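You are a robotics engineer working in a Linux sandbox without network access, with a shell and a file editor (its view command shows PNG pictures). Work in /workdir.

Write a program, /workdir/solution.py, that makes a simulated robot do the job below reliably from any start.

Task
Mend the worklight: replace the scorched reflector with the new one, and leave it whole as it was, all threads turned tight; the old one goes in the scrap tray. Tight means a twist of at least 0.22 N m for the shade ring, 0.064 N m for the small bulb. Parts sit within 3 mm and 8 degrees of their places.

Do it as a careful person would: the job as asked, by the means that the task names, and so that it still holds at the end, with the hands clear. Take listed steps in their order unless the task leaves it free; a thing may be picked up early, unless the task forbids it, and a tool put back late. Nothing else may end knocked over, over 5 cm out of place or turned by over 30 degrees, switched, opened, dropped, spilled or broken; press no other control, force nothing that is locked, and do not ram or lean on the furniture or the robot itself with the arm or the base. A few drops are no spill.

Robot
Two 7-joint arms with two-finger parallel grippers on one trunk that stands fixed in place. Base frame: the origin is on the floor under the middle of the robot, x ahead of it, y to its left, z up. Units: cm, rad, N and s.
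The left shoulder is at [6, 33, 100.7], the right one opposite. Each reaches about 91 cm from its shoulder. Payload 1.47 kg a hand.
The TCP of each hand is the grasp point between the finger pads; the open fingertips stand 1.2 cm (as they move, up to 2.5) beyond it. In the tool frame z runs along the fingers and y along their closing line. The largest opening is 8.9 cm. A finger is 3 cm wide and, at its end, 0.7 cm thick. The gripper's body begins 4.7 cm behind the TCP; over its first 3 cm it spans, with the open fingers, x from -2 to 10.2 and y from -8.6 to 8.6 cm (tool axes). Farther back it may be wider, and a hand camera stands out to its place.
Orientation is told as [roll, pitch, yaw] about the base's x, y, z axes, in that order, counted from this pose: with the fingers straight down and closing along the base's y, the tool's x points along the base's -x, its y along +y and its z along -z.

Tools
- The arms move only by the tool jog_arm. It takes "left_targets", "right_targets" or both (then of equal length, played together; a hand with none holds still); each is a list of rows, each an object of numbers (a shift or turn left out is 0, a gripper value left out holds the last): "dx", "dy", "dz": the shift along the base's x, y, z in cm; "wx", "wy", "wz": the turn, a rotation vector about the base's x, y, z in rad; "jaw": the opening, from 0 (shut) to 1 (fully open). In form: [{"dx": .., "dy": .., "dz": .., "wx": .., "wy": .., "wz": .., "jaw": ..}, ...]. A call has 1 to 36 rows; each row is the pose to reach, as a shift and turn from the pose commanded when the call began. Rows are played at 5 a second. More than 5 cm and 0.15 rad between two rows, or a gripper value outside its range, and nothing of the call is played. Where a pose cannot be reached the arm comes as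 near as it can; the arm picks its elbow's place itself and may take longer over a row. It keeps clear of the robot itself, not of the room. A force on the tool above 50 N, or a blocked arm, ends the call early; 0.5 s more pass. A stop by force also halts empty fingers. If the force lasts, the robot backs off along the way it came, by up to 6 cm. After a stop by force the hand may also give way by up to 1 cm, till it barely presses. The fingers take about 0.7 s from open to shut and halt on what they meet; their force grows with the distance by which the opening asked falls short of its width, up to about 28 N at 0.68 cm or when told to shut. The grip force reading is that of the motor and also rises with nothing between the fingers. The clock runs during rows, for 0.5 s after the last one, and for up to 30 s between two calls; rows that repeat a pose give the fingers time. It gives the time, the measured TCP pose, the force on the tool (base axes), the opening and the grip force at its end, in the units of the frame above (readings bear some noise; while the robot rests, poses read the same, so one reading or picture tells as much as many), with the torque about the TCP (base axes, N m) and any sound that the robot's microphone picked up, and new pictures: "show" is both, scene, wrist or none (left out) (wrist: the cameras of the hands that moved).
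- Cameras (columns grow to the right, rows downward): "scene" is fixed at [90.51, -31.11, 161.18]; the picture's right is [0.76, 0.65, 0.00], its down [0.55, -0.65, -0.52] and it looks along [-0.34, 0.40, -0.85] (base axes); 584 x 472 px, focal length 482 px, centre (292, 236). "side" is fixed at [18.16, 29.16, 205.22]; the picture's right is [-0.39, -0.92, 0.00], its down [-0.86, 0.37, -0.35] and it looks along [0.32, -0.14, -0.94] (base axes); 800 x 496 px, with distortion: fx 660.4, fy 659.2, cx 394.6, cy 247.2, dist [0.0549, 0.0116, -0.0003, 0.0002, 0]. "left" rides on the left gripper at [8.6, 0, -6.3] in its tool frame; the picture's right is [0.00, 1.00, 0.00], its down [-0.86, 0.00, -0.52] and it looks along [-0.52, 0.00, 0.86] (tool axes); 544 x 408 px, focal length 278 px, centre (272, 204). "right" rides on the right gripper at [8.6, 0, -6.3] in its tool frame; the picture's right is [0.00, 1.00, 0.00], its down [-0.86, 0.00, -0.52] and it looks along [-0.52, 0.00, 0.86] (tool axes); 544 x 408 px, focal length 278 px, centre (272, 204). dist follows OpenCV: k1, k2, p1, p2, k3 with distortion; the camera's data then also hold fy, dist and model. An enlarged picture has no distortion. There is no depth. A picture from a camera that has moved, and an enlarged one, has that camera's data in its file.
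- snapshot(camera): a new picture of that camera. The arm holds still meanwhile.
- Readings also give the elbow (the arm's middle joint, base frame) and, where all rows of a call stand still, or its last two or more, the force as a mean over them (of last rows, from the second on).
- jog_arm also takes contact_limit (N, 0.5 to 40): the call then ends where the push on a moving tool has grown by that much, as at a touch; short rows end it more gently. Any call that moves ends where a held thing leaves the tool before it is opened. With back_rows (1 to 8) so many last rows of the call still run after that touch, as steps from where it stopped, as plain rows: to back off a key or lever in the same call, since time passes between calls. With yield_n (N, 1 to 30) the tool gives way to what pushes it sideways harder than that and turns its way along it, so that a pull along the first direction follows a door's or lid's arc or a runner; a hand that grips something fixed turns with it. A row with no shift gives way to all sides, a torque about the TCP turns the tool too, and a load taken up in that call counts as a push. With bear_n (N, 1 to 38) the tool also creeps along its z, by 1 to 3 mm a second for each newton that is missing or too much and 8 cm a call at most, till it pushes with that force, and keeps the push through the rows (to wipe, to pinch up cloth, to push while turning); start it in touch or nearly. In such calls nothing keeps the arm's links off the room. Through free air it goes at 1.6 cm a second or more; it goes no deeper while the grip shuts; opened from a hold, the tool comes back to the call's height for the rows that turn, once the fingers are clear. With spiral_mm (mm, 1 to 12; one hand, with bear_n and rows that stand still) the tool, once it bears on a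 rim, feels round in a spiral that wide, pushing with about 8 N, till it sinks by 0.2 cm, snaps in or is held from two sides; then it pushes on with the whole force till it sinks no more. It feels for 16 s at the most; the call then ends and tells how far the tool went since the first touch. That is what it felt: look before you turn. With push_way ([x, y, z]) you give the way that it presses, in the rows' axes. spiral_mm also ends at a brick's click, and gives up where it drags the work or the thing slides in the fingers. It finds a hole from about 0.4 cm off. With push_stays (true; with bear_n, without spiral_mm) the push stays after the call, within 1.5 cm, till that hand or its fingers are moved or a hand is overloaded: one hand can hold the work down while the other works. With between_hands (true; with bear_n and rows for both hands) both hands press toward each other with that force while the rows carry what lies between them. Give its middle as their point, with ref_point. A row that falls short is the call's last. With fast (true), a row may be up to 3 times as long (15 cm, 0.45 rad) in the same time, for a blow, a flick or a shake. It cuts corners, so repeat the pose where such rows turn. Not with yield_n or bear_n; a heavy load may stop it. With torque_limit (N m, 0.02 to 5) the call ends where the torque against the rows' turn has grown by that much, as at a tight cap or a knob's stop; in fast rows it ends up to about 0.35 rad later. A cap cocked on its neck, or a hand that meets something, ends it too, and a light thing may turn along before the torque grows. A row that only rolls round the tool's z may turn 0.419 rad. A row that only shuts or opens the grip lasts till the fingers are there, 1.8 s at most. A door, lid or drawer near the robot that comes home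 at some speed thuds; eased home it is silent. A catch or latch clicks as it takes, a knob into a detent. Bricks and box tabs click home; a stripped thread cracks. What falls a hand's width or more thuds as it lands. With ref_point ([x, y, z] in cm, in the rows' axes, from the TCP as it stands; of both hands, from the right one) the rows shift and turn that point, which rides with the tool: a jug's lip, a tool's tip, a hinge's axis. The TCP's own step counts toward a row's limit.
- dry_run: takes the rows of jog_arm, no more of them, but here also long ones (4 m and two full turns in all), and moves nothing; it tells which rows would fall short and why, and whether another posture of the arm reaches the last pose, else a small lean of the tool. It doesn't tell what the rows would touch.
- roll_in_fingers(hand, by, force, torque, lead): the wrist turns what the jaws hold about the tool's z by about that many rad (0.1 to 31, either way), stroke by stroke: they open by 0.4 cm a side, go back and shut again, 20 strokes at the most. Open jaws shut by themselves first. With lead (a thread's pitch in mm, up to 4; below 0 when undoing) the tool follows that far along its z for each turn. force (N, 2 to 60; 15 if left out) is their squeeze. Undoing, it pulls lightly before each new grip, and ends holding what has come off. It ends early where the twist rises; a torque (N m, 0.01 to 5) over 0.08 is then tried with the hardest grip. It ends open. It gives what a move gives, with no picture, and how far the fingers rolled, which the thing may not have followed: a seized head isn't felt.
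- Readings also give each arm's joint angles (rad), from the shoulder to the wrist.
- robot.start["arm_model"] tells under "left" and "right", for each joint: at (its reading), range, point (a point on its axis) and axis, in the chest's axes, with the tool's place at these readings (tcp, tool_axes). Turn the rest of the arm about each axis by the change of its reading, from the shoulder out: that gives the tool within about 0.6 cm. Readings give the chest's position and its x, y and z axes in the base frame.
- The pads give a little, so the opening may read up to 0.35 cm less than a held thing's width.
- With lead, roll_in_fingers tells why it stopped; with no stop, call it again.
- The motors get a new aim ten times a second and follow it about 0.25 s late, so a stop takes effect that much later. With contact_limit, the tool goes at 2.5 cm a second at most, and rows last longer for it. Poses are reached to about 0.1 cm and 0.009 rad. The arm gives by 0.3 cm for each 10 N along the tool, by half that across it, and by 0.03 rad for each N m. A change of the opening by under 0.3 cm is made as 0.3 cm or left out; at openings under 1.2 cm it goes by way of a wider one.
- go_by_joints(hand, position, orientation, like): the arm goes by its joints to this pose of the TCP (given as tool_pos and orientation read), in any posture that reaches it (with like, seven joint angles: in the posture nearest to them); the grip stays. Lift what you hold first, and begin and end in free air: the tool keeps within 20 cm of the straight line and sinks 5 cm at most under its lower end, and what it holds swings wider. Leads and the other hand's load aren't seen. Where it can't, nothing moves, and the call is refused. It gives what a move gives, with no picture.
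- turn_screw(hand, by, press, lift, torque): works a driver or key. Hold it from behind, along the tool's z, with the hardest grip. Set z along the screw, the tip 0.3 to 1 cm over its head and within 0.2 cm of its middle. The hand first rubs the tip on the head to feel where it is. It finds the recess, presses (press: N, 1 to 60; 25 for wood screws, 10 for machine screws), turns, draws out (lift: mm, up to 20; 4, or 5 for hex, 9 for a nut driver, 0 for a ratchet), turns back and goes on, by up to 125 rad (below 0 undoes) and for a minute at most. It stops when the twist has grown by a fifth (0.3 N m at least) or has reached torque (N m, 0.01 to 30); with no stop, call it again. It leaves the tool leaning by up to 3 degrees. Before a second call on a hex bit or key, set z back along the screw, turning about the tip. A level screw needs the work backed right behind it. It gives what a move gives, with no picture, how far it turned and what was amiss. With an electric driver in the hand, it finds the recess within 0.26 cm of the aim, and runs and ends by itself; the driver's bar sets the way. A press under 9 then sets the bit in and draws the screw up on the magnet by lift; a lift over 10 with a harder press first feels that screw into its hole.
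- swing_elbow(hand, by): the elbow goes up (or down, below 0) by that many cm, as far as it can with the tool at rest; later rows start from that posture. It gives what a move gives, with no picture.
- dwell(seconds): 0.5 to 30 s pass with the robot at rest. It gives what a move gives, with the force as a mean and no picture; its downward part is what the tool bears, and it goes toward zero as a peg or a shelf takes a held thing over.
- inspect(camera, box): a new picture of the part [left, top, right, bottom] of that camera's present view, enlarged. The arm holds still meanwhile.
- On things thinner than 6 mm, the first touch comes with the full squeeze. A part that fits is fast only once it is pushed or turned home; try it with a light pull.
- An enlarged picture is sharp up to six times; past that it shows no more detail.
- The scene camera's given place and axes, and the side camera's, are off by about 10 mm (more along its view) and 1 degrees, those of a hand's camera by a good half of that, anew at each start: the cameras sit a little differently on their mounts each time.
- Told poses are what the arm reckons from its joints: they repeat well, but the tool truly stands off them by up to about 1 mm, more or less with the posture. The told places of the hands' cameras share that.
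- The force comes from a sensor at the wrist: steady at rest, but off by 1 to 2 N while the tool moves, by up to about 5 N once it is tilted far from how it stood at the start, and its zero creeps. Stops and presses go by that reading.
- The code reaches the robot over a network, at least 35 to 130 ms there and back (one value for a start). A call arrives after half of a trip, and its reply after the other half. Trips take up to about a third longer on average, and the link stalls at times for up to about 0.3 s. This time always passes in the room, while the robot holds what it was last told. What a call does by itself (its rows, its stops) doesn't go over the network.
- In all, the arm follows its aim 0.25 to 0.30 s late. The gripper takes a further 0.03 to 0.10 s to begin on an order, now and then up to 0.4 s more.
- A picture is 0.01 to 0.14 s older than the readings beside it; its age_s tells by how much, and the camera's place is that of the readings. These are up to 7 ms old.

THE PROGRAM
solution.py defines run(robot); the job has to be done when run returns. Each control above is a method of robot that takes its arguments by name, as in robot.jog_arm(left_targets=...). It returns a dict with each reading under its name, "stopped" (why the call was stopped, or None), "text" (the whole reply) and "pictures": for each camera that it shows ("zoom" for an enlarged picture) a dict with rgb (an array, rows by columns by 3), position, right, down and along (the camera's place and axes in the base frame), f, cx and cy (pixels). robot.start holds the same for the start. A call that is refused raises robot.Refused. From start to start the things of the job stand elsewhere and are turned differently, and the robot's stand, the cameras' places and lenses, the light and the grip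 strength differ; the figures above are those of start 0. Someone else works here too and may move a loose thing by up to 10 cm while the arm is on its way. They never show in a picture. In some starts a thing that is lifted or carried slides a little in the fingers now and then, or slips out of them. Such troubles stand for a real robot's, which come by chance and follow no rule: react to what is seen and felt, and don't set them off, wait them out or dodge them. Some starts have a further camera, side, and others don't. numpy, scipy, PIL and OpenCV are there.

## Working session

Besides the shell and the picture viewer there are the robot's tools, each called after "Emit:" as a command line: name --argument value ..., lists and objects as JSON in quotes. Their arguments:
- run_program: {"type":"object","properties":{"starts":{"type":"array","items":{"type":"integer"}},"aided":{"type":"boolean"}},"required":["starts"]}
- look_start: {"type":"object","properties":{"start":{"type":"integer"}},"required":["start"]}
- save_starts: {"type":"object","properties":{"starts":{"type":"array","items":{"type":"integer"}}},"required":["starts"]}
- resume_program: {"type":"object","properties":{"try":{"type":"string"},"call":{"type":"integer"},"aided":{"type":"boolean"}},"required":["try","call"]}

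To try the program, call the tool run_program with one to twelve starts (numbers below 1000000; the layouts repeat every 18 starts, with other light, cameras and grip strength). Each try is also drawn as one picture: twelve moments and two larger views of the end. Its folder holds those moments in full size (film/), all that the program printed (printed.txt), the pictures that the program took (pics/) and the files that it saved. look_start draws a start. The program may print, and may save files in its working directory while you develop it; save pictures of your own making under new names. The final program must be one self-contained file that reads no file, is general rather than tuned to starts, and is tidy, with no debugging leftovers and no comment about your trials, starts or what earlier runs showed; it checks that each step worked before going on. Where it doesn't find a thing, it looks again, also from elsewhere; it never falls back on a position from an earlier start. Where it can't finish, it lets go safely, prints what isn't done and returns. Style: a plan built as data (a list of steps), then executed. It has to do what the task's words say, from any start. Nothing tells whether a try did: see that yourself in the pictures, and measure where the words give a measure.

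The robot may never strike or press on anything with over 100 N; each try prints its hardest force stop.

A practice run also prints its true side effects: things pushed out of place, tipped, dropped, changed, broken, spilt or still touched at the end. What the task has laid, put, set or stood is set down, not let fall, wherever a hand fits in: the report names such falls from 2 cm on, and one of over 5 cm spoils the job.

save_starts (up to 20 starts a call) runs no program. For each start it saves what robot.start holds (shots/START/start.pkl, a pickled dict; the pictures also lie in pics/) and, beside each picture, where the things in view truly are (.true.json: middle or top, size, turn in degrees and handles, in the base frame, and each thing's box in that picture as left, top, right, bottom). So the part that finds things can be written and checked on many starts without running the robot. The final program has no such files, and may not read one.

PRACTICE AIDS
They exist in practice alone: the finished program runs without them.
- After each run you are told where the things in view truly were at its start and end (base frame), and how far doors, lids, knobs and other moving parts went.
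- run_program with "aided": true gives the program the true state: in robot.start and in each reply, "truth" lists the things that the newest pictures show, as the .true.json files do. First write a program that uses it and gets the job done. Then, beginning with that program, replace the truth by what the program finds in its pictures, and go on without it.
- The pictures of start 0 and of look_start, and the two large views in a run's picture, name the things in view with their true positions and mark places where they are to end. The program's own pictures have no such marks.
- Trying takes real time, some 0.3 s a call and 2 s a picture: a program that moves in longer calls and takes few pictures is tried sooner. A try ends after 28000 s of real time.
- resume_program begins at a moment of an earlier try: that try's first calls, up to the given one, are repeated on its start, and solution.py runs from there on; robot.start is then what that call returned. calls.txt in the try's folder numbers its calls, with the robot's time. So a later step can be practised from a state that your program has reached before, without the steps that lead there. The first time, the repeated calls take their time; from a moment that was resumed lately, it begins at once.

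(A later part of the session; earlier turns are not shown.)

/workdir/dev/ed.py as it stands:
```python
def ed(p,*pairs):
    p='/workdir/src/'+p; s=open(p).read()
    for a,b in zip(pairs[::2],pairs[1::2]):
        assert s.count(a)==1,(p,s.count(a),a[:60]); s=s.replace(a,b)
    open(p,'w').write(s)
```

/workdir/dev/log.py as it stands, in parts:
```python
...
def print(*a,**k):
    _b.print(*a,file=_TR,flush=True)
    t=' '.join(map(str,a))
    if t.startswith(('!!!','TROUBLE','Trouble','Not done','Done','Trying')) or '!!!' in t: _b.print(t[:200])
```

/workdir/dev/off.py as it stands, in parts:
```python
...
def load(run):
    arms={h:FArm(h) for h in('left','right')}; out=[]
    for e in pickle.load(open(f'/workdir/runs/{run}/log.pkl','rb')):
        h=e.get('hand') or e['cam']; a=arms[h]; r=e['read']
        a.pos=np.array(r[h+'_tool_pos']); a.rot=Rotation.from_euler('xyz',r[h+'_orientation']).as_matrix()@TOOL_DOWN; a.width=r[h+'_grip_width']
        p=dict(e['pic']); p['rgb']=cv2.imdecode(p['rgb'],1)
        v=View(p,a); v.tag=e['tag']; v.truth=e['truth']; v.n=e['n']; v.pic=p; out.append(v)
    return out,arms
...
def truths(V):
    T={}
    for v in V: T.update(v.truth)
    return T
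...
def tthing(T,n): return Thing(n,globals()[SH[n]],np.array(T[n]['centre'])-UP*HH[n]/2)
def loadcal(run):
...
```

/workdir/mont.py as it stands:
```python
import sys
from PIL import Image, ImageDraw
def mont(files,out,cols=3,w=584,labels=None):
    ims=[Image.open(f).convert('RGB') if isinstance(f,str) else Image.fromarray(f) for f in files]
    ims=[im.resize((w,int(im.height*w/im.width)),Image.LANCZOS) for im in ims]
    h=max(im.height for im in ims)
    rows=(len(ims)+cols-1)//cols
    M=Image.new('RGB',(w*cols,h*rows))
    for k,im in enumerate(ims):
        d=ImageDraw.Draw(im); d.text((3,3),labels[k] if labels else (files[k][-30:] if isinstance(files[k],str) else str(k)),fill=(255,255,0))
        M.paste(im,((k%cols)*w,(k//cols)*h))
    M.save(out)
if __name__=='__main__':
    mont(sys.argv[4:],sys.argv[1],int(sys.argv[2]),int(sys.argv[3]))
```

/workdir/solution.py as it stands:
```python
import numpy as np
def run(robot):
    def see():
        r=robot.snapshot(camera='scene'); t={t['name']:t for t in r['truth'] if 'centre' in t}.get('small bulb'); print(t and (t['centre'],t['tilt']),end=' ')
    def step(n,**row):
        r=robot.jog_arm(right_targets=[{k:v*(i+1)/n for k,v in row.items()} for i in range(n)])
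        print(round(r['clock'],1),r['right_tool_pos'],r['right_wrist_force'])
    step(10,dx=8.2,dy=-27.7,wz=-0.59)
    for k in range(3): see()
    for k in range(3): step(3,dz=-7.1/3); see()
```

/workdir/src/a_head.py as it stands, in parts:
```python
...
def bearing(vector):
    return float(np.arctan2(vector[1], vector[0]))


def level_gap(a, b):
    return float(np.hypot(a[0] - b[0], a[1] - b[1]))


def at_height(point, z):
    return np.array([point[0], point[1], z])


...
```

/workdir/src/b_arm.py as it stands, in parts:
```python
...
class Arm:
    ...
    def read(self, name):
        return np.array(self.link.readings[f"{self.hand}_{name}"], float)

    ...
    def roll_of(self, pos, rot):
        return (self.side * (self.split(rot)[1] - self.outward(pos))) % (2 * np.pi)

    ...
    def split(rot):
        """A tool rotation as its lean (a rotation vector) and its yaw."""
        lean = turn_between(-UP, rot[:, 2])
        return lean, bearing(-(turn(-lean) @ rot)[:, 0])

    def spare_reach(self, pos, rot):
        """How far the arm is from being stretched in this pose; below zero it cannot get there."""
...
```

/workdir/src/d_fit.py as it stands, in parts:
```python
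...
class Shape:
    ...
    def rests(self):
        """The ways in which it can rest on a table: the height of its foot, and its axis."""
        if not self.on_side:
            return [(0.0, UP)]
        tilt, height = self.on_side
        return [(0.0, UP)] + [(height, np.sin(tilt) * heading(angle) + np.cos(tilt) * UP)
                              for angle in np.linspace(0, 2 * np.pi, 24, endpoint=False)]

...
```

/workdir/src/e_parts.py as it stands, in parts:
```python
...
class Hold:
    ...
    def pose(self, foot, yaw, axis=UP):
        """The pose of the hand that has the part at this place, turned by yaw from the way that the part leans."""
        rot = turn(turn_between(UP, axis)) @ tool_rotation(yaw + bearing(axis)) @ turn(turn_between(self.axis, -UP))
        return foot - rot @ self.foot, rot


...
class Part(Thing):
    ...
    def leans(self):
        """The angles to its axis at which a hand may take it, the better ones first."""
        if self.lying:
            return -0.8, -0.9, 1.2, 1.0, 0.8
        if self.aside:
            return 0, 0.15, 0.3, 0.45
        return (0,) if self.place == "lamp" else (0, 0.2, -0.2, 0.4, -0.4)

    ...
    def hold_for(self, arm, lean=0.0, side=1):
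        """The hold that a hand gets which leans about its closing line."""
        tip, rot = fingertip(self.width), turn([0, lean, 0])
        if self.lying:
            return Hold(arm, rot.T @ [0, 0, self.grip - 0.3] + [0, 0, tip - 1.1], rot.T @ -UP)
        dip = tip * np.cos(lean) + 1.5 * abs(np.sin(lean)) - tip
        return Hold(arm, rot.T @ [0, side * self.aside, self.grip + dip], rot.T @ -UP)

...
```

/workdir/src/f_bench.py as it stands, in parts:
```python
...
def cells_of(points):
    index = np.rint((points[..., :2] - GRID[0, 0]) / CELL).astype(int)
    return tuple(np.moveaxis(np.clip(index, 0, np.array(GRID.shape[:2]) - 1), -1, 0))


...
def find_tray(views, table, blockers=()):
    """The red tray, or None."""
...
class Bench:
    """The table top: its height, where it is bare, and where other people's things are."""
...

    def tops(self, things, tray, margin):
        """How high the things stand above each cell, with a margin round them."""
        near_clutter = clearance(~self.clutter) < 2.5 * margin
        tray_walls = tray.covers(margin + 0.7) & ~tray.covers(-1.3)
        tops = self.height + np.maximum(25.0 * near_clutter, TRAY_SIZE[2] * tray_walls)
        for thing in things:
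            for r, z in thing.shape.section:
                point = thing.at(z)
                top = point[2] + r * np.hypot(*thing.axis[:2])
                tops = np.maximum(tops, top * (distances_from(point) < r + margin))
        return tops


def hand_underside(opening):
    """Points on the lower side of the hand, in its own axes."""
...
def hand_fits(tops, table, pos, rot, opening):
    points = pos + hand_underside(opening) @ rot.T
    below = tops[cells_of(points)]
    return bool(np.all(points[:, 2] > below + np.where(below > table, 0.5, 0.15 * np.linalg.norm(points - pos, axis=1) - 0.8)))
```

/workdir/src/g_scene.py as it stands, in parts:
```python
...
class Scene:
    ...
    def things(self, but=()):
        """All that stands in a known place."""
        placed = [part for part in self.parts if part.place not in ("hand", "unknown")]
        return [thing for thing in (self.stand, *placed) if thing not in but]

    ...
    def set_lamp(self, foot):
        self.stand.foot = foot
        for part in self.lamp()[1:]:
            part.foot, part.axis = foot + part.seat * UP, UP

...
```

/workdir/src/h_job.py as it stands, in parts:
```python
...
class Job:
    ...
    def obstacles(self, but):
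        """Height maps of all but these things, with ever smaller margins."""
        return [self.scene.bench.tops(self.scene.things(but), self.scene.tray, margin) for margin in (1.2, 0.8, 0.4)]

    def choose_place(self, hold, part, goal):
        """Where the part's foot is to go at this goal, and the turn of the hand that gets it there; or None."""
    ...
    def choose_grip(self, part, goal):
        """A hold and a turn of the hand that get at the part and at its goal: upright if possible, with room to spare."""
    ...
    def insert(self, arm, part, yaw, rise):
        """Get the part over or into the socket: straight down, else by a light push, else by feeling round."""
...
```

```bash
cd /workdir && sed -n 200,460p src/h_job.py; cat dev/build.sh; cat dev/t18.py; cat dev/q.sh; ls; ls runs 2>/dev/null | tail -30
```

```text
        arm = hold.arm
        self.make_room_for(arm)
        pos, rot = hold.pose(part.foot, yaw, part.axis)
        arm.travel(arm.drawn_in(at_height(pos, part.hover), rot), rot, self.safe_height(), part.opening, within=0.15)
        self.sight(arm, part, leeway=1.2)
        pos, rot = hold.pose(part.foot, yaw, part.axis)
        arm.move(at_height(pos, arm.pos[2]), rot, within=0.1)
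        if arm.sweep(pos, rot, 1.0, contact_limit=4)["stopped"]:
            self.sight(arm, part, leeway=0.5)
            raise Trouble(f"the fingers met something on the way to the {part.name}")
        self.sight(arm, part, leeway=0.5)
        arm.move(*hold.pose(part.foot, yaw, part.axis), within=0.08)
        self.close_on(arm, part)
        if part.place == "lamp":
            self.release_from_lamp(arm, part)
            height = self.safe_height(part)
        else:
            self.scene.locate([arm.look()], part, 0.6)
            part.note_hold(arm)
            part.place, height = "hand", arm.pos[2] + 3.0
        part.yaw, part.not_at = None, []
        arm.rise(max(height, arm.pos[2] + 2.0), step=0.8)
        self.check_hold(part)

    def close_on(self, arm, part):
        arm.set_jaw(part.width + 0.6, part.width + 0.3, part.width, 0, 0, 0)
        if not self.grips(arm, part):
            raise Trouble(f"the fingers did not get hold of the {part.name}")

    @staticmethod
    def grips(arm, part):
        return -min(0.5, 0.6 * part.width) < arm.width - part.width < 0.4

    def centre_on(self, arm, part):
        """Set the open fingers squarely round a part on the lamp, with the wrist in the middle of its range."""
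        arm.set_jaw(part.opening, part.opening)
        foot = at_height(self.scene.stand.foot, part.foot[2])
        arm.move(*part.hold_for(arm).pose(foot, arm.yaw_at(foot, np.pi)), within=0.08)

    def release_from_lamp(self, arm, part):
        if part.thread:
            self.unscrew(arm, part)
            part.foot = arm.pos - (part.grip + 0.15) * UP
        part.note_hold(arm)
        if part is self.scene.guard:
            self.unclip(arm)
        part.place = "hand"

    def unscrew(self, arm, part):
        for _ in range(5):
            _, why = arm.roll(by=-30, force=part.thread.squeeze, lead=-0.85 * part.thread.pitch)
            if "come off" in why:
                return
            self.scene.fit_height(arm.look(), part)
            self.centre_on(arm, part)
        raise Trouble(f"the {part.name} does not come off its thread")

    @staticmethod
    def unclip(arm):
        """Draw the guard up gently, rocking it if it sticks, so that the lamp stays on the table."""
        start = arm.pos[2]
        for k in range(14):
            rock = 0.02 * (-1) ** k * (arm.force[2] < -5) * arm.rot[:, 1]
            arm.nudge(0.12 * UP * (arm.force[2] > -8), rock, hold=2)
            if arm.pos[2] > start + 0.3 and arm.force[2] > -2:
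                return
        raise Trouble("the guard does not come off")

    def check_hold(self, part):
        """Look how the part lies in the fingers now."""
        arm = part.hold.arm
        part.follow_hand()
        view = arm.look()
        if not (self.grips(arm, part) and find_held(view, part)):
            part.follow_hand()
            raise Trouble(f"the {part.name} is not in the hand as it should be")
        fit_held([view, arm.look_closer(view, part.hull())], part, [0.2, 0.12, 0.1])
        part.note_hold(arm)

    # -- putting

    def lower(self, part, foot, yaw, rise):
        """Bring the held part over a place and down until it touches; gives how far above the place that is."""
        arm = part.hold.arm
        pos, rot = part.hold.pose(foot, yaw)
        arm.travel(pos + rise * UP, rot, self.safe_height(part), within=0.15)
        self.check_hold(part)
        pos, rot = part.hold.pose(foot, yaw)
        arm.move(at_height(pos, max(arm.pos[2], pos[2] + rise - 0.5)), rot, within=0.08)
        first = foot[2] + 0.6 if foot[2] < self.scene.table + 1 else self.scene.table + STAND.height + 0.4
        if not arm.sweep(pos + (first - foot[2]) * UP, rot, 0.4, contact_limit=3)["stopped"]:
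            arm.move(pos + (first - foot[2]) * UP, rot, within=0.06)
            if not arm.feel((foot[2] - first - 1.0) * UP, limit=2, step=0.1):
                raise Trouble(f"the {part.name} touched nothing")
        if not self.grips(arm, part):
            raise Trouble(f"the {part.name} slipped out")
        part.follow_hand()
        return part.foot[2] - foot[2]

    def let_go(self, part, place):
        arm = part.hold.arm
        arm.set_jaw(part.width + 0.2, part.width + 0.6, part.opening, part.opening)
        part.place, part.hold, part.axis = place, None, UP
        arm.rise(part.hover, step=1.5)
        self.sight(arm, part, leeway=1.2)

    def put(self, part, goal):
        way = self.choose_place(part.hold, part, goal)
        if way is None:
            if goal != "table":
                self.put(part, "table")
            raise Trouble(f"the hand does not get the {part.name} to the {goal}")
        {"table": self.put_on_table, "tray": self.put_in_tray, "lamp": self.put_on_lamp}[goal](part, *way)

    def put_on_table(self, part, foot, yaw):
        if abs(self.lower(part, foot, yaw, 3.0)) > 0.45:
            self.scene.bench.bare &= distances_from(foot) > 2
            raise Trouble(f"the {part.name} did not come down on the bare table")
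        part.foot, part.yaw = at_height(part.foot, foot[2]), yaw
        self.let_go(part, "table")

    def put_in_tray(self, part, foot, yaw):
        if abs(self.lower(part, foot, yaw, 4.5)) > 0.8:
            self.find_tray()
            raise Trouble(f"the {part.name} did not come down on the tray's floor")
        part.foot = at_height(part.foot, foot[2])
        self.let_go(part, "tray")
        self.find_tray()
        if not self.scene.tray.covers(-5.0)[cells_of(part.foot)]:
            part.place = "table"
            raise Trouble(f"the {part.name} is not in the tray")

    def put_on_lamp(self, part, foot, yaw):
        scene, arm = self.scene, part.hold.arm
        rise = self.safe_height(part) - part.hold.depth - foot[2]
        pos, rot = part.hold.pose(foot, yaw)
        aside = rot @ ([-3, 12 * np.sign(part.hold.foot[1]), 0] if part.aside else [-5, 0, 0])
        arm.travel(arm.drawn_in(pos + rise * UP + at_height(aside, 0), rot), rot, self.safe_height(part))
        self.aim_at_socket(arm, part)
        self.insert(arm, part, yaw, rise)
        part.foot, part.axis = at_height(scene.stand.foot, part.foot[2]), UP
        if part.thread:
            part.place = "lamp"
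            self.screw_down(arm, part)
            self.tighten(arm, part)
        self.let_go(part, "lamp")
        if part is scene.guard:
            self.snap_home(arm)

    def aim_at_socket(self, arm, part):
        scene, view = self.scene, arm.look()
        part.follow_hand()
        if not scene.locate([view], scene.stand, 3.0) and not scene.locate([view], scene.stand, 12.0):
            raise Trouble("the lamp is not to be seen")
        core = [thing for thing in scene.lamp() if thing.shape in (STAND, RING)]
        close = arm.look_closer(view, np.concatenate([thing.hull(7.0 * (thing is scene.stand)) for thing in core]))
        refine([close], core, scene.blockers(core))
        scene.set_lamp(scene.stand.foot)

    def insert(self, arm, part, yaw, rise):
        """Get the part over or into the socket: straight down, else by a light push, else by feeling round."""
        foot = self.scene.stand.foot + part.entry * UP
        short = self.lower(part, foot, yaw, rise)
        for search_options in ({}, dict(spiral_mm=4)):
            if 0.3 < short < 2.6:
                arm.nudge(hold=8, bear_n=5, push_way=[0, 0, -1], **search_options)
                part.follow_hand()
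                short = part.foot[2] - foot[2]
        if abs(short) > 0.35:
            raise Trouble(f"the {part.name} did not go onto the lamp")

    def screw_down(self, arm, part):
        thread = part.thread
        for _ in range(4):
            self.centre_on(arm, part)
            _, why = arm.roll(by=30, force=thread.squeeze, lead=thread.pitch, torque=thread.snug)
            short = self.scene.fit_height(arm.look(), part)
            if "twist" in why:
                break
        if short > 0.3:
            raise Trouble(f"the {part.name} did not run down its thread")
        self.scene.set_lamp(self.scene.stand.foot)

    def tighten(self, arm, part):
        """Turn on in small steps until the wrist feels the twist, bearing down so that the lamp stays put."""
        thread = part.thread
        for _ in range(3):
            self.centre_on(arm, part)
            slack = arm.twist
            self.close_on(arm, part)
            arm.nudge(hold=4, bear_n=thread.push)
            for _ in range(int(1.2 / thread.step)):
                arm.nudge(spin=-thread.step * UP, steps=2, hold=2, bear_n=thread.push)
                if arm.twist - slack > thread.tight:
                    arm.nudge(hold=5, bear_n=1)
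                    return
        raise Trouble(f"the {part.name} does not get tight")

    def snap_home(self, arm):
        scene = self.scene
        for push in (24, 30, 36):
            self.touch_top(arm, margin=1.2)
            snapped = heard(arm.nudge(hold=12, bear_n=push), "snap")
            arm.nudge(hold=6, bear_n=1.5)
            proud = arm.pos[2] - fingertip(0) - scene.table - scene.guard.seat - GUARD.height
            arm.move(arm.pos + 2.5 * UP)
            if proud < (0.2 if snapped else 0.05):
                scene.set_lamp(scene.stand.foot)
                return
        raise Trouble("the guard does not snap home")

    # -- whole steps

    def bring(self, name, goal):
        """Get a part from wherever it is now to its goal."""
        part = getattr(self.scene, name)
        if part.place == "unknown":
            self.find(part)
        if part.place == "table" and part.lying:
            self.take(part, "table")
        if part.place == "hand" and part.hold.askew:
            self.put(part, "table")
        if part.place == goal == "table":
            return
        if part.place != "hand":
            if goal == "tray":
                self.find_tray()
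            self.take(part, goal)
        self.put(part, goal)

    def recover(self):
        """After trouble: see what the hands still hold, and get them clear."""
        for arm in self.arms:
            part = self.load_of(arm)
            if part and not self.grips(arm, part):
                part.follow_hand()
                part.place, part = "unknown", None
            if not part and arm.width < FULL_OPENING - 1:
                arm.set_jaw(*[min(arm.width + 1.5, FULL_OPENING)] * 3)
            arm.rise(self.safe_height(part), step=1.0)
            if arm.twisted:
                self.rest(arm)

    def clear_hands(self):
        for part in self.scene.parts:
            if part.place == "hand":
                self.put(part, "table")
        for arm in self.arms:
            self.rest(arm)


#!/bin/bash
cd /workdir
{ cat src/*.py dev/log.py
echo "_JOBM='survey map_bench find find_lamp find_tray choose_grip sight check_hold lower aim_at_socket insert tighten unscrew screw_down snap_home let_go'.split(); _SCENEM='fit_mount fit_height hunt'.split()"
cat dev/spy2.py; } > solution.py
python -c "import solution" && rm -f trace.txt
exec(open('/workdir/dev/off.py').read())
import time
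V,arms=loadcal(sys.argv[1]); out=[]
for n in map(int,sys.argv[2].split(',')):
    v=[v for v in V if v.n==n][0]; sc=Scene(); sc.set_lamp(tthing(v.T,'worklight').foot); p=getattr(sc,sys.argv[3]); p.place='unknown'; t0=time.time()
    ok=sc.hunt([v],p); t=v.T[p.name]
    print(n,ok,p.at(3.68),p.axis,'true',t['centre'],t['tilt'],t['yaw'],search(v,[p],np.zeros((1,3)),.16),round(time.time()-t0))
    out.append(draw(v,[p],crop=1.6,mag=4))
mont(out,'/workdir/v/a.png',4,300)
#!/bin/bash
# q.sh run [grep] : method-level trace
grep -v '^ *#' runs/$1/trace.txt | grep -v '^\.$' | grep -E "${2:-.}" | sed 's/  */ /g' | cut -c1-${3:-190}
dev
mont.py
pics
runs
shots
solution.py
src
start0
summ.py
v
033_start27
033_start36
033_start37
033_start39
033_start42
033_start43
033_start44
033_start48
033_start49
033_start51
033_start52
034_start57
034_start59
034_start60
034_start63
034_start66
035_start103
035_start73
035_start74
035_start75
035_start76
035_start77
035_start79
035_start82
035_start83
035_start86
035_start89
035_start99
036_start76
037_start76
```

```bash
cd /workdir && time python dev/t18.py 035_start76 151,246,260,121 bulb; cat dev/off.py; cat dev/spy2.py; cat dev/log.py
```

```text
151 True [ 63.368 -14.594  73.906] [ 0.663 -0.729  0.17 ] true [63.2, -14.7, 73.8] 80 -109.0 [0.822] 26
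246 True [ 63.322 -14.767  73.906] [ 0.588 -0.791  0.17 ] true [63.2, -14.7, 73.8] 80 -109.0 [0.723] 27
260 True [ 63.191 -14.748  73.906] [ 0.664 -0.728  0.17 ] true [63.2, -14.7, 73.8] 80 -109.0 [0.765] 28
121 True [ 55.03  -17.775  75.68 ] [0. 0. 1.] true [55.0, -17.9, 75.7] 0 152.0 [0.825] 28
"""offline helpers: load the source parts and logged pictures"""
import pickle,glob,sys,os
sys.path.insert(0,'/workdir')
from mont import mont
for _f in sorted(glob.glob('/workdir/src/*.py')): exec(compile(open(_f).read(),_f,'exec'))
np.set_printoptions(precision=3,suppress=True,linewidth=160)
class FArm:
    def __init__(s,h): s.hand=h; s.mount=np.zeros(6); s.side=1 if h=='left' else -1
def load(run):
    arms={h:FArm(h) for h in('left','right')}; out=[]
    for e in pickle.load(open(f'/workdir/runs/{run}/log.pkl','rb')):
        h=e.get('hand') or e['cam']; a=arms[h]; r=e['read']
        a.pos=np.array(r[h+'_tool_pos']); a.rot=Rotation.from_euler('xyz',r[h+'_orientation']).as_matrix()@TOOL_DOWN; a.width=r[h+'_grip_width']
        p=dict(e['pic']); p['rgb']=cv2.imdecode(p['rgb'],1)
        v=View(p,a); v.tag=e['tag']; v.truth=e['truth']; v.n=e['n']; v.pic=p; out.append(v)
    return out,arms
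def u8(a): return np.clip(a,0,255).astype(np.uint8)
def draw(v,things,blockers=(),crop=None,mag=2):
    im=cv2.resize(u8(v.rgb),None,fx=mag,fy=mag,interpolation=cv2.INTER_CUBIC); allp=[]
    for t in things:
        P,N,C=t.outline(v,[o for o in (*things,*blockers) if o is not t]); ok=v.shows(P)
        px=v.project(P); allp.append(px)
        for p,o in zip(px,ok): cv2.circle(im,tuple(np.rint(((p+.5)*mag-.5)*8).astype(int)),8,(0,255,0) if o else (255,0,255),-1,cv2.LINE_AA,3)
    if crop:
        a=np.concatenate(allp); c=(a.min(0)+a.max(0))/2*mag; h=(a.max(0)-a.min(0)).max()/2*mag*crop
        M=np.array([[1,0,h-c[0]],[0,1,h-c[1]]]); im=cv2.warpAffine(im,M,(int(2*h),int(2*h)))
    return im
def truths(V):
    T={}
    for v in V: T.update(v.truth)
    return T
def calib(views,arm,things,blockers=(),verbose=False):
    home=[t.foot.copy() for t in things]; seen=[]
    for v in views:
        for t,h in zip(things,home): t.foot=h.copy()
        best=(-9,None)
        for dz in(-1.6,-.8,0,.8,1.6):
            sh=level_shifts(2.5,.25)+dz*UP; sc=search(v,things,sh,.16,blockers)
            if sc.max()>best[0]: best=(sc.max(),sh[sc.argmax()])
        shifter(things,np.eye(3))(best[1])
        sup=fit_edges(sightings_of([v],things,blockers),shifter(things,np.eye(3)),[.5]*3,[.4,.25,.15])
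        seen.append(things[0].foot-home[0])
        if verbose: print('   ',round(best[0],2),seen[-1],np.array(sup))
    A=np.vstack([np.hstack([np.eye(3)[:,:2],-v.tool_rot]) for v in views]); x=np.linalg.lstsq(A,np.concatenate(seen),rcond=None)[0]
    for t,h in zip(things,home): t.foot=h+[x[0],x[1],0]
    m0=arm.mount+np.r_[x[2:],0,0,0]; mv=shifter(things,np.eye(3)[:2])
    def ap(val):
        mv(val[:2]); arm.mount=m0+val[2:]
    ap(np.zeros(8))
    return fit_edges(sightings_of(views,things,blockers),ap,[.5]*5+[.012]*3,[.3,.2,.12,.1])
SH={'worklight':'STAND','scorched reflector':'REFLECTOR','new reflector':'REFLECTOR','shade ring':'RING','small bulb':'BULB','wire guard':'GUARD'}
HH={'worklight':10.6,'scorched reflector':3,'new reflector':3,'shade ring':1.9,'small bulb':7.4,'wire guard':7.3}
def tthing(T,n): return Thing(n,globals()[SH[n]],np.array(T[n]['centre'])-UP*HH[n]/2)
def loadcal(run):
    V,arms=load(run); T={}
    for v in V: T={**T,**v.truth}; v.T=T
    for h,a in arms.items():
        W=[v for v in V if v.arm is a and (v.tag.startswith('cal') or v.tag=='') and v.focal<280][:3]
        if os.path.exists(f'/workdir/runs/{run}/mounts.pkl'): a.mount=pickle.load(open(f'/workdir/runs/{run}/mounts.pkl','rb'))[h]; continue
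        if not W: continue
        r,g=tthing(W[-1].T,'scorched reflector'),tthing(W[-1].T,'wire guard'); z=r.foot[:2].copy()
        r.foot[2]=80.4; g.foot[2]=81.75
        r.shape=REFLECTOR; g.shape=GUARD
        calib(W,a,[r,g]); a.off=r.foot[:2]-z
    return V,arms

# ---- development: trace methods and compare with the truth
HH={'worklight':10.6,'scorched reflector':3,'new reflector':3,'shade ring':1.9,'small bulb':7.35,'wire guard':7.25}
_S={}
def _cmp(t):
    spy=_S['spy']; d=spy.T.get(t.name)
    if not d or t.name not in HH: return ''
    e=t.at(HH[t.name]/2)-np.array(d['centre']); ti=np.degrees(angle_between(t.axis,UP))
    return f"{t.name[:9]}@{t.foot} {getattr(t,'place','')} err{e} tilt {ti:.0f}/{d['tilt']}"+(' ???' if np.linalg.norm(e)>.4 else '')
def _wrap(cls,name):
    raw=cls.__dict__[name]; static=isinstance(raw,staticmethod); f=raw.__func__ if static else raw
    def g(*a,**k):
        spy=_S['spy']; ts=[x for x in a if isinstance(x,Thing)]; old=spy.tag; spy.tag=name+':'+(ts[0].name if ts else '')
        t0=_tm.process_time()
        try: r=f(*a,**k)
        finally: spy.tag=old
        if name in('fit_mount','aim_at_socket','find_lamp','survey'): ts=[_S['job'].scene.stand]
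        x=''
        if name=='check_hold': x=f'hold {ts[0].hold.foot} {ts[0].hold.axis[:2]*100}'
        if name=='fit_mount': x=f'{a[1].hand} {a[1].mount[:3]} {a[1].mount[3:]*100}'
        if name in('find_tray','map_bench'): d=spy.T.get('scrap tray'); tr=_S['job'].scene.tray; x=f"{tr.foot} {np.degrees(tr.yaw):.0f} true {d and (d['centre'],d['yaw'])}"
        if name=='choose_grip': x=f'{r[0].arm.hand} {r[0].foot} {r[0].axis}'
        print(name.upper(),_cmp(ts[0]) if ts else '',round(float(r),2) if isinstance(r,(float,bool,np.floating,np.bool_)) else '',x,f'cpu{_tm.process_time()-t0:.0f}' if _tm.process_time()-t0>3 else '')
        return r
    g.__name__=name; setattr(cls,name,staticmethod(g) if static else g)
for _n in _JOBM: _wrap(Job,_n)
for _n in _SCENEM: _wrap(Scene,_n)
PLAN=[(w,getattr(Job,a.__name__),b) for w,a,b in PLAN]
_init=Job.__init__
def _i(self,robot): _init(self,robot); _S['job']=self
Job.__init__=_i
_rec=Job.recover
def _r(self):
    spy=_S['spy']; spy.tag='recover'
    if spy.start.get('truth'):
        spy.snapshot(camera='scene')
        print('TRUTH',' | '.join(f"{n[:9]} {spy.T[n]['centre']} t{spy.T[n]['tilt']} y{spy.T[n]['yaw']}" for n in HH if n in spy.T))
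    _rec(self)
Job.recover=_r
_run=run
def run(robot):
    spy=_S['spy']=Spy(robot)
    try: _run(spy)
    finally: spy.save(); _pk.dump({a.hand:a.mount for a in _S['job'].arms},open('mounts.pkl','wb'))

# ---- development harness
import pickle as _pk, time as _tm
np.set_printoptions(precision=2,suppress=True)
class Spy:
    def __init__(s,robot):
        s._r=robot; s.start=robot.start; s.Refused=robot.Refused; s.log=[]; s.T={}; s.last=robot.start; s.n=0; s.tag=''; s.verbose=True
        s._see(robot.start)
    def _see(s,r):
        for t in r.get('truth') or []:
            if 'centre' in t: s.T[t['name']]=t
    def c(s,n): return np.array(s.T[n]['centre'])
    def __getattr__(s,name):
        def f(**kw):
            r=getattr(s._r,name)(**kw); s.n+=1; s._see(r)
            if 'left_tool_pos' in r: s.last=r
            h=kw.get('hand') or kw.get('camera') or ('left' if 'left_targets' in kw else 'right')
            for cam,p in (r.get('pictures') or {}).items():
                q=dict(p); q['rgb']=cv2.imencode('.png',p['rgb'],[cv2.IMWRITE_PNG_COMPRESSION,1])[1]
                if h in('left','right'): s.log.append(dict(n=s.n,tag=s.tag,cam=cam,hand=h,pic=q,read={k:v for k,v in s.last.items() if k.startswith(h+'_')},truth={t['name']:t for t in r.get('truth') or [] if 'centre' in t}))
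            if s.verbose and name not in('snapshot','inspect') and h in('left','right'):
                ex=[l[:110] for l in r['text'].split('\n') if not l.startswith(('left_','right_','chest','clock')) and 'joints allow' not in l]
                o={k:v for k,v in kw.items() if not k.endswith('targets') and k!='hand'}
                print(f"   #{s.n} {name[:4]} {h[0]} t{r['clock']:.0f}",r[h+'_tool_pos'],r[h+'_orientation'],'F',r.get(h+'_mean force',r[h+'_wrist_force']),'T',r[h+'_wrist_torque'][2],'w',r[h+'_grip_width'],'j7',r[h+'_joint angles'][6],o or '',ex or '')
            return r
        return f
    def save(s): _pk.dump(s.log,open('log.pkl','wb'))

import builtins as _b
_TR=open('trace.txt','w')
def print(*a,**k):
    _b.print(*a,file=_TR,flush=True)
    t=' '.join(map(str,a))
    if t.startswith(('!!!','TROUBLE','Trouble','Not done','Done','Trying')) or '!!!' in t: _b.print(t[:200])
real	1m50.718s
user	1m50.714s
sys	0m0.140s
```

```bash
cd /workdir && cat dev/t16.py; ls shots | head -30; cat dev/holds.py; cat dev/moved.py
```

```text
exec(open('/workdir/dev/off.py').read())
import time
class R: pass
out=[]
for r in sys.argv[1].split(','):
    V,arms=loadcal(r); V=[v for v in V if v.tag.startswith('survey')]; T=truths(V); k=int(r.split('start')[1])%18
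    rb=R(); rb.start=pickle.load(open(f'/workdir/shots/{k}/start.pkl','rb')); job=Job(rb); sc=job.scene
    sc.set_lamp(tthing(T,'worklight').foot); sc.new.foot=tthing(T,'new reflector').foot; sc.new.place='table'
    job.arms.sort(key=lambda a: level_gap(a.shoulder,sc.stand.foot))
    sc.tray=find_tray(V,72,sc.things()); t0=time.time(); sc.bench=B=Bench(V,sc.table,sc.things(),sc.tray)
    near=np.full(GRID.shape[:2],np.inf); im=np.zeros((*near.shape,3))
    for v in V:
        c,s=plan_view(v,72); d=np.where(s,distances_from(v.eye),np.inf); b=d<near; im[b]=c[b]; near[b]=d[b]
    o=im*1.4; o[B.clutter]=o[B.clutter]*.5+[0,0,120]; o[...,1]+=np.clip((B.litter-.07)*1000,0,70)*B.bare
    o=cv2.resize(u8(o),None,fx=2,fy=2,interpolation=0); msg=[]
    for p in (sc.guard,sc.bulb,sc.ring):
        p.hold,_=job.choose_grip(p,'table'); p.place='hand'
        try: pl,yaw=job.choose_place(p.hold,p,"table")
        except Trouble as e: msg.append(str(e)); p.place='unknown'; continue
        p.foot=pl; p.place='table'; p.yaw=yaw
        i,j=cells_of(pl); cv2.circle(o,(int(2*j),int(2*i)),11,(255,255,0),2); msg.append(f'{p.hold.arm.hand[0]}{pl[:2]} {B.litter[i,j]:.3f}')
    print(r,*msg,round(time.time()-t0,1)); out.append(o[::-1,::-1][:230])
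mont(out,'/workdir/v/a.png',3,520,[r[-2:] for r in sys.argv[1].split(',')])
0
1
10
11
12
13
14
15
16
17
2
3
4
5
6
7
8
9
import sys,re,glob
for r in sorted(glob.glob(f'/workdir/runs/{sys.argv[1]}_start*')):
    out=[];last=None
    for l in open(r+'/trace.txt'):
        if l.startswith('CHOOSE_GRIP'): last=None
        if l.startswith('CHECK_HOLD'):
            m=re.search(r'hold \[(.*?)\] \[(.*?)\]',l); f=[float(x) for x in m[1].split()]; a=[float(x) for x in m[2].split()]
            if last and (max(abs(x-y) for x,y in zip(f,last[0]))>.25 or max(abs(x-y) for x,y in zip(a,last[1]))>4): out.append(f"{l[11:20]} {last}->{f,a}")
            last=(f,a)
    print(r[-7:],*out,sep='\n   ')
import pickle,sys,numpy as np
for r in sys.argv[1].split(','):
    L=pickle.load(open(f'/workdir/runs/{r}/log.pkl','rb')); last={}
    for e in L:
        for n,t in e['truth'].items():
            c=np.array(t['centre']); h=e['hand']
            if n in last and np.linalg.norm(c-last[n][0])>1.5 and abs(c[2]-last[n][0][2])<.3 and c[2]<78 and not (e['tag'].startswith('check') or last[n][2].startswith('check_hold:'+n)):
                print(r,n,last[n],'->',c,e['n'],e['tag'],e['read'][h+'_tool_pos'])
            last[n]=(c,e['n'],e['tag'])
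```

```bash
cd /workdir && cat > dev/t19.py <<'EOF'
exec(open('/workdir/dev/off.py').read())
import time
class R: pass
r=sys.argv[1]
V,arms=loadcal(r); V=[v for v in V if v.tag.startswith('survey')]; T=truths(V); k=int(r.split('start')[1])%18
rb=R(); rb.start=pickle.load(open(f'/workdir/shots/{k}/start.pkl','rb')); job=Job(rb); sc=job.scene
sc.set_lamp(tthing(T,'worklight').foot); sc.new.foot=tthing(T,'new reflector').foot; sc.new.place='table'
job.arms.sort(key=lambda a: level_gap(a.shoulder,sc.stand.foot))
sc.tray=find_tray(V,72,sc.things()); sc.bench=Bench(V,sc.table,sc.things(),sc.tray)
print('lamp',sc.stand.foot,'new',sc.new.foot,'tray',sc.tray.foot)
p=getattr(sc,sys.argv[2]); c=np.array([*map(float,sys.argv[3].split(',')),sc.table]); sc.guard.place='unknown'
for h,ax in p.shape.rests[1::2]:
    p.place='table'; p.axis=ax; p.foot=c+h*UP-3.6*at_height(ax,0); t0=time.time()
    try: hold,yaw=job.choose_grip(p,'table')
    except Trouble as e: print(round(np.degrees(bearing(ax))),e,round(time.time()-t0)); continue
    pos,rot=hold.pose(p.foot,yaw,p.axis); pl,y2=job.choose_place(hold,p,'table'); p2,r2=hold.pose(pl,y2)
    print(round(np.degrees(bearing(ax))),hold.arm.hand,'yaw',round(yaw,2),'holdaxis',hold.axis,'pick',pos,'z',rot[:,2],'camz %.1f'%(pos+rot@[8.6,0,-6.3])[2],'| put',p2,'z',r2[:,2],'camz %.1f'%(p2+r2@[8.6,0,-6.3])[2],round(time.time()-t0))
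EOF
time python dev/t19.py 035_start76 bulb 63,-14.6
```

```text
lamp [49.5 -5.9 72. ] new [50.6 18.2 72. ] tray [ 54. -35.  72.]
0 no hand gets at the small bulb 0
30 no hand gets at the small bulb 0
60 no hand gets at the small bulb 0
90 no hand gets at the small bulb 0
120 no hand gets at the small bulb 0
150 no hand gets at the small bulb 0
180 no hand gets at the small bulb 0
-150 right yaw 0.0 holdaxis [-0.717  0.    -0.697] pick [ 61.185 -15.648  75.05 ] z [ 0.489  0.282 -0.825] camz 85.1 | put [ 55.053 -18.783  77.863] z [-0.049  0.716 -0.697] camz 76.1 1
-120 no hand gets at the small bulb 0
-90 no hand gets at the small bulb 0
-60 no hand gets at the small bulb 0
-30 no hand gets at the small bulb 0
real	0m5.600s
user	0m5.656s
sys	0m0.100s
```

```bash
cd /workdir && cat > dev/t20.py <<'EOF'
exec(open('/workdir/dev/t19.py').read().split("for h,ax in")[0])
for h,ax in p.shape.rests[1::3]:
    p.place='table'; p.axis=ax; p.foot=c+h*UP-3.6*at_height(ax,0); print('bearing',round(np.degrees(bearing(ax))))
    tops=job.obstacles([p])[2]
    for lean in p.leans:
        a=job.arms[0]; hold=p.hold_for(a,lean); s=''
        for yaw in (0,np.pi):
            pos,rot=hold.pose(p.foot,yaw,ax)
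            s+=f' | yaw{yaw:.0f} z{rot[:,2]} roll {a.roll_of(pos,rot):.1f} spare {a.spare_reach(pos,rot):.1f} fits {hand_fits(tops,72,pos,rot,p.opening)} h{pos[2]:.1f}' if rot[2,2]<-.3 else ''
        print('  ',lean,s,'place',job.choose_place(hold,p,'table') is not None)
EOF
time python dev/t20.py 035_start76 bulb 63,-14.6
```

```text
lamp [49.5 -5.9 72. ] new [50.6 18.2 72. ] tray [ 54. -35.  72.]
bearing 0
   -0.8  | yaw0 z[-0.565  0.    -0.825] roll 0.3 spare -inf fits False h75.1 place True
   -0.9  | yaw0 z[-0.479  0.    -0.878] roll 0.3 spare -inf fits False h75.1 place False
   1.2  | yaw3 z[-0.199 -0.    -0.98 ] roll 3.4 spare 6.1 fits False h75.2 place True
   1.0  | yaw3 z[-0.389 -0.    -0.921] roll 3.4 spare 1.0 fits False h75.2 place True
   0.8  | yaw3 z[-0.565 -0.    -0.825] roll 3.4 spare -4.1 fits False h75.1 place True
bearing 45
   -0.8  | yaw0 z[-0.399 -0.399 -0.825] roll 5.8 spare -inf fits False h75.1 place True
   -0.9  | yaw0 z[-0.339 -0.339 -0.878] roll 5.8 spare -inf fits False h75.1 place False
   1.2  | yaw3 z[-0.14 -0.14 -0.98] roll 2.7 spare 6.5 fits False h75.2 place True
   1.0  | yaw3 z[-0.275 -0.275 -0.921] roll 2.7 spare 1.6 fits False h75.2 place True
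   0.8  | yaw3 z[-0.399 -0.399 -0.825] roll 2.7 spare -3.2 fits False h75.1 place True
bearing 90
   -0.8  | yaw0 z[ 0.    -0.565 -0.825] roll 5.1 spare 5.5 fits False h75.1 place True
   -0.9  | yaw0 z[ 0.    -0.479 -0.878] roll 5.1 spare 6.7 fits False h75.1 place False
   1.2  | yaw3 z[ 0.    -0.199 -0.98 ] roll 1.9 spare 10.2 fits False h75.2 place True
   1.0  | yaw3 z[ 0.    -0.389 -0.921] roll 1.9 spare 8.0 fits False h75.2 place True
   0.8  | yaw3 z[ 0.    -0.565 -0.825] roll 1.9 spare 5.5 fits False h75.1 place True
bearing 135
   -0.8  | yaw0 z[ 0.399 -0.399 -0.825] roll 4.3 spare 17.6 fits False h75.1 place True
   -0.9  | yaw0 z[ 0.339 -0.339 -0.878] roll 4.3 spare 17.2 fits False h75.1 place False
   1.2  | yaw3 z[ 0.14 -0.14 -0.98] roll 1.1 spare 15.2 fits False h75.2 place True
   1.0  | yaw3 z[ 0.275 -0.275 -0.921] roll 1.1 spare 16.7 fits False h75.2 place True
   0.8  | yaw3 z[ 0.399 -0.399 -0.825] roll 1.1 spare 17.6 fits False h75.1 place True
bearing 180
   -0.8  | yaw0 z[ 0.565 -0.    -0.825] roll 3.5 spare 25.4 fits False h75.1 place True
   -0.9  | yaw0 z[ 0.479 -0.    -0.878] roll 3.5 spare 24.1 fits False h75.1 place False
   1.2  | yaw3 z[ 0.199  0.    -0.98 ] roll 0.3 spare -inf fits False h75.2 place True
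   1.0  | yaw3 z[ 0.389  0.    -0.921] roll 0.3 spare -inf fits False h75.2 place True
   0.8  | yaw3 z[ 0.565  0.    -0.825] roll 0.3 spare -inf fits False h75.1 place True
bearing -135
   -0.8  | yaw0 z[ 0.399  0.399 -0.825] roll 2.7 spare 24.5 fits False h75.1 place True
   -0.9  | yaw0 z[ 0.339  0.339 -0.878] roll 2.7 spare 23.3 fits False h75.1 place False
   1.2  | yaw3 z[ 0.14  0.14 -0.98] roll 5.8 spare -inf fits False h75.2 place True
   1.0  | yaw3 z[ 0.275  0.275 -0.921] roll 5.8 spare -inf fits False h75.2 place True
   0.8  | yaw3 z[ 0.399  0.399 -0.825] roll 5.8 spare -inf fits False h75.1 place True
bearing -90
   -0.8  | yaw0 z[ 0.     0.565 -0.825] roll 1.8 spare 15.1 fits False h75.1 place True
   -0.9  | yaw0 z[ 0.     0.479 -0.878] roll 1.9 spare 15.1 fits False h75.1 place False
   1.2  | yaw3 z[ 0.     0.199 -0.98 ] roll 5.0 spare 14.2 fits False h75.2 place True
   1.0  | yaw3 z[ 0.     0.389 -0.921] roll 5.0 spare 15.0 fits False h75.2 place True
   0.8  | yaw3 z[ 0.     0.565 -0.825] roll 5.0 spare 15.1 fits False h75.1 place True
bearing -45
   -0.8  | yaw0 z[-0.399  0.399 -0.825] roll 1.1 spare 3.2 fits False h75.1 place True
   -0.9  | yaw0 z[-0.339  0.339 -0.878] roll 1.1 spare 4.8 fits False h75.1 place False
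   1.2  | yaw3 z[-0.14  0.14 -0.98] roll 4.2 spare 9.3 fits False h75.2 place True
   1.0  | yaw3 z[-0.275  0.275 -0.921] roll 4.2 spare 6.3 fits False h75.2 place True
   0.8  | yaw3 z[-0.399  0.399 -0.825] roll 4.2 spare 3.2 fits False h75.1 place True
real	4m15.415s
user	4m15.380s
sys	0m0.112s
```

```bash
cd /workdir && cat > dev/t20.py <<'EOF'
exec(open('/workdir/dev/t19.py').read().split("for h,ax in")[0])
h,ax=p.shape.rests[7]
p.place='table'; p.axis=ax; p.foot=c+h*UP-3.6*at_height(ax,0); print('bearing',round(np.degrees(bearing(ax))),sc.table)
tops=job.obstacles([p])[2]
a=job.arms[0]; hold=p.hold_for(a,1.2); pos,rot=hold.pose(p.foot,np.pi,ax)
P=pos+hand_underside(p.opening)@rot.T; b=tops[cells_of(P)]
bad=~(P[:,2]>b+np.where(b>sc.table,.5,.15*np.linalg.norm(P-pos,axis=1)-.8))
print(bad.sum(),np.c_[P[bad],b[bad]][::10])
im=np.clip((tops-72)*10,0,255).astype(np.uint8); im=cv2.cvtColor(cv2.resize(im,None,fx=3,fy=3,interpolation=0),cv2.COLOR_GRAY2BGR)
for q,k in zip(P,bad):
    i,j=cells_of(q); im[3*i,3*j]=(0,0,255) if k else (0,255,0)
cv2.imwrite('/workdir/v/a.png',im[::-1,::-1])
EOF
time python dev/t20.py 035_start76 bulb 63,-14.6; python dev/t16.py 035_start76; cp v/a.png v/b.png;  python dev/t20.py 035_start76 bulb 63,-14.6 >/dev/null
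```

```text
lamp [49.5 -5.9 72. ] new [50.6 18.2 72. ] tray [ 54. -35.  72.]
bearing 90 72.0
25 [[ 69.1   -14.115  77.301  97.   ]
 [ 70.3   -12.308  78.16   97.   ]
 [ 68.4   -14.838  85.815  97.   ]]
035_start76 r[59.  6.] 0.074 r[ 55. -18.] 0.044 r[ 54. -57.] 0.041 3.1
real	0m3.181s
user	0m3.191s
sys	0m0.108s
```

View /workdir/v/a.png

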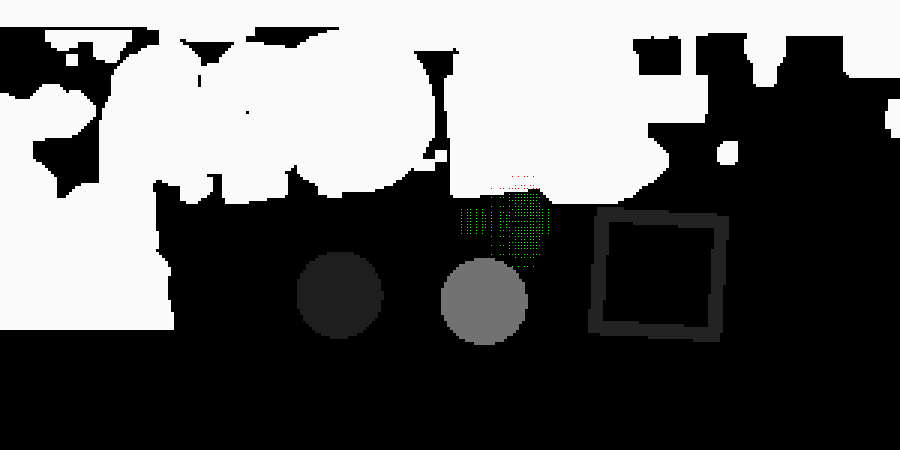

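View /workdir/v/b.png

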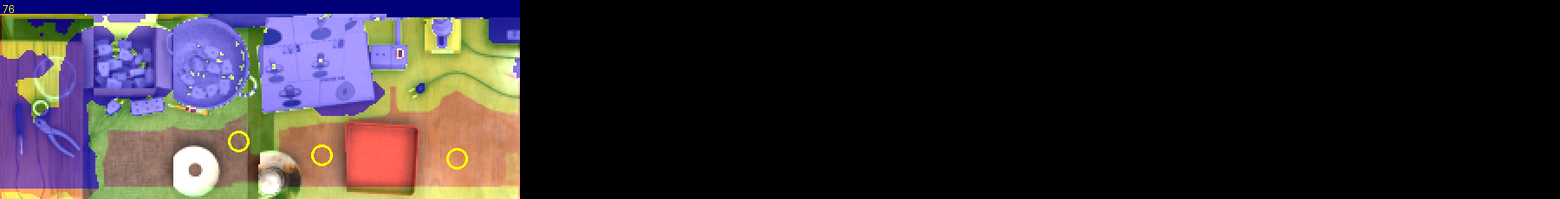

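```bash
cd /workdir && cat dev/ed.py && python - <<'EOF'
import sys; sys.path.insert(0,'dev')
from ed import ed
ed('src/f_bench.py','''    def tops(self, things, tray, margin):
        """How high the things stand above each cell, with a margin round them."""''','''    def tops(self, things, tray, margin, clutter_height=25.0):
        """How high the things stand above each cell, with a margin round them."""''',
'np.maximum(25.0 * near_clutter,','np.maximum(clutter_height * near_clutter,')
ed('src/h_job.py','''        """Height maps of all but these things, with ever smaller margins."""
        return [self.scene.bench.tops(self.scene.things(but), self.scene.tray, margin) for margin in (1.2, 0.8, 0.4)]''',
'''        """Height maps of all but these things, with ever smaller margins and ever lower guesses for the clutter."""
        scene = self.scene
        for margin, clutter_height in ((1.2, 25), (0.8, 25), (0.4, 25), (0.4, 8), (0.4, 3), (0.4, 0)):
            yield scene.bench.tops(scene.things(but), scene.tray, margin, clutter_height)''')
ed('src/e_parts.py','return -0.8, -0.9, 1.2, 1.0, 0.8','return -0.8, 1.0, 1.2, 0.8')
EOF
time python dev/t19.py 035_start76 bulb 63,-14.6;  time python dev/t19.py 035_start76 guard 55,-18
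```

```text
def ed(p,*pairs):
    p='/workdir/src/'+p; s=open(p).read()
    for a,b in zip(pairs[::2],pairs[1::2]):
        assert s.count(a)==1,(p,s.count(a),a[:60]); s=s.replace(a,b)
    open(p,'w').write(s)
lamp [49.5 -5.9 72. ] new [50.6 18.2 72. ] tray [ 54. -35.  72.]
0 no hand gets at the small bulb 0
30 no hand gets at the small bulb 0
60 no hand gets at the small bulb 0
90 no hand gets at the small bulb 0
120 no hand gets at the small bulb 0
150 no hand gets at the small bulb 0
180 no hand gets at the small bulb 0
-150 right yaw 0.0 holdaxis [-0.717  0.    -0.697] pick [ 61.185 -15.648  75.05 ] z [ 0.489  0.282 -0.825] camz 85.1 | put [ 55.053 -18.783  77.863] z [-0.049  0.716 -0.697] camz 76.1 1
-120 no hand gets at the small bulb 0
-90 no hand gets at the small bulb 0
-60 no hand gets at the small bulb 0
-30 no hand gets at the small bulb 0
lamp [49.5 -5.9 72. ] new [50.6 18.2 72. ] tray [ 54. -35.  72.]
0 no hand gets at the wire guard 0
30 no hand gets at the wire guard 0
60 no hand gets at the wire guard 0
90 no hand gets at the wire guard 0
120 no hand gets at the wire guard 0
150 no hand gets at the wire guard 0
180 no hand gets at the wire guard 0
-150 no hand gets at the wire guard 0
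-120 right yaw 3.14 holdaxis [ 0.932  0.    -0.362] pick [ 54.471 -18.916  75.605] z [ 0.181  0.313 -0.932] camz 78.4 | put [ 54.751 -18.887  76.658] z [ 0.252  0.897 -0.362] camz 87.0 1
-90 right yaw 0.0 holdaxis [-0.717  0.    -0.697] pick [ 55.    -19.388  75.393] z [ 0.     0.696 -0.718] camz 85.9 | put [ 54.906 -18.703  76.989] z [ 0.095  0.711 -0.697] camz 75.2 1
-60 right yaw 3.14 holdaxis [ 0.932  0.    -0.362] pick [ 55.529 -18.916  75.605] z [-0.181  0.313 -0.932] camz 78.4 | put [ 54.751 -18.887  76.658] z [ 0.252  0.897 -0.362] camz 87.0 1
-30 no hand gets at the wire guard 0Traceback (most recent call last):
  File "<stdin>", line 3, in <module>
  File "/workdir/dev/ed.py", line 2, in ed
    p='/workdir/src/'+p; s=open(p).read()
                           ~~~~^^^
FileNotFoundError: [Errno 2] No such file or directory: '/workdir/src/src/f_bench.py'

real	0m5.125s
user	0m5.186s
sys	0m0.096s

real	0m6.813s
user	0m6.859s
sys	0m0.108s
```

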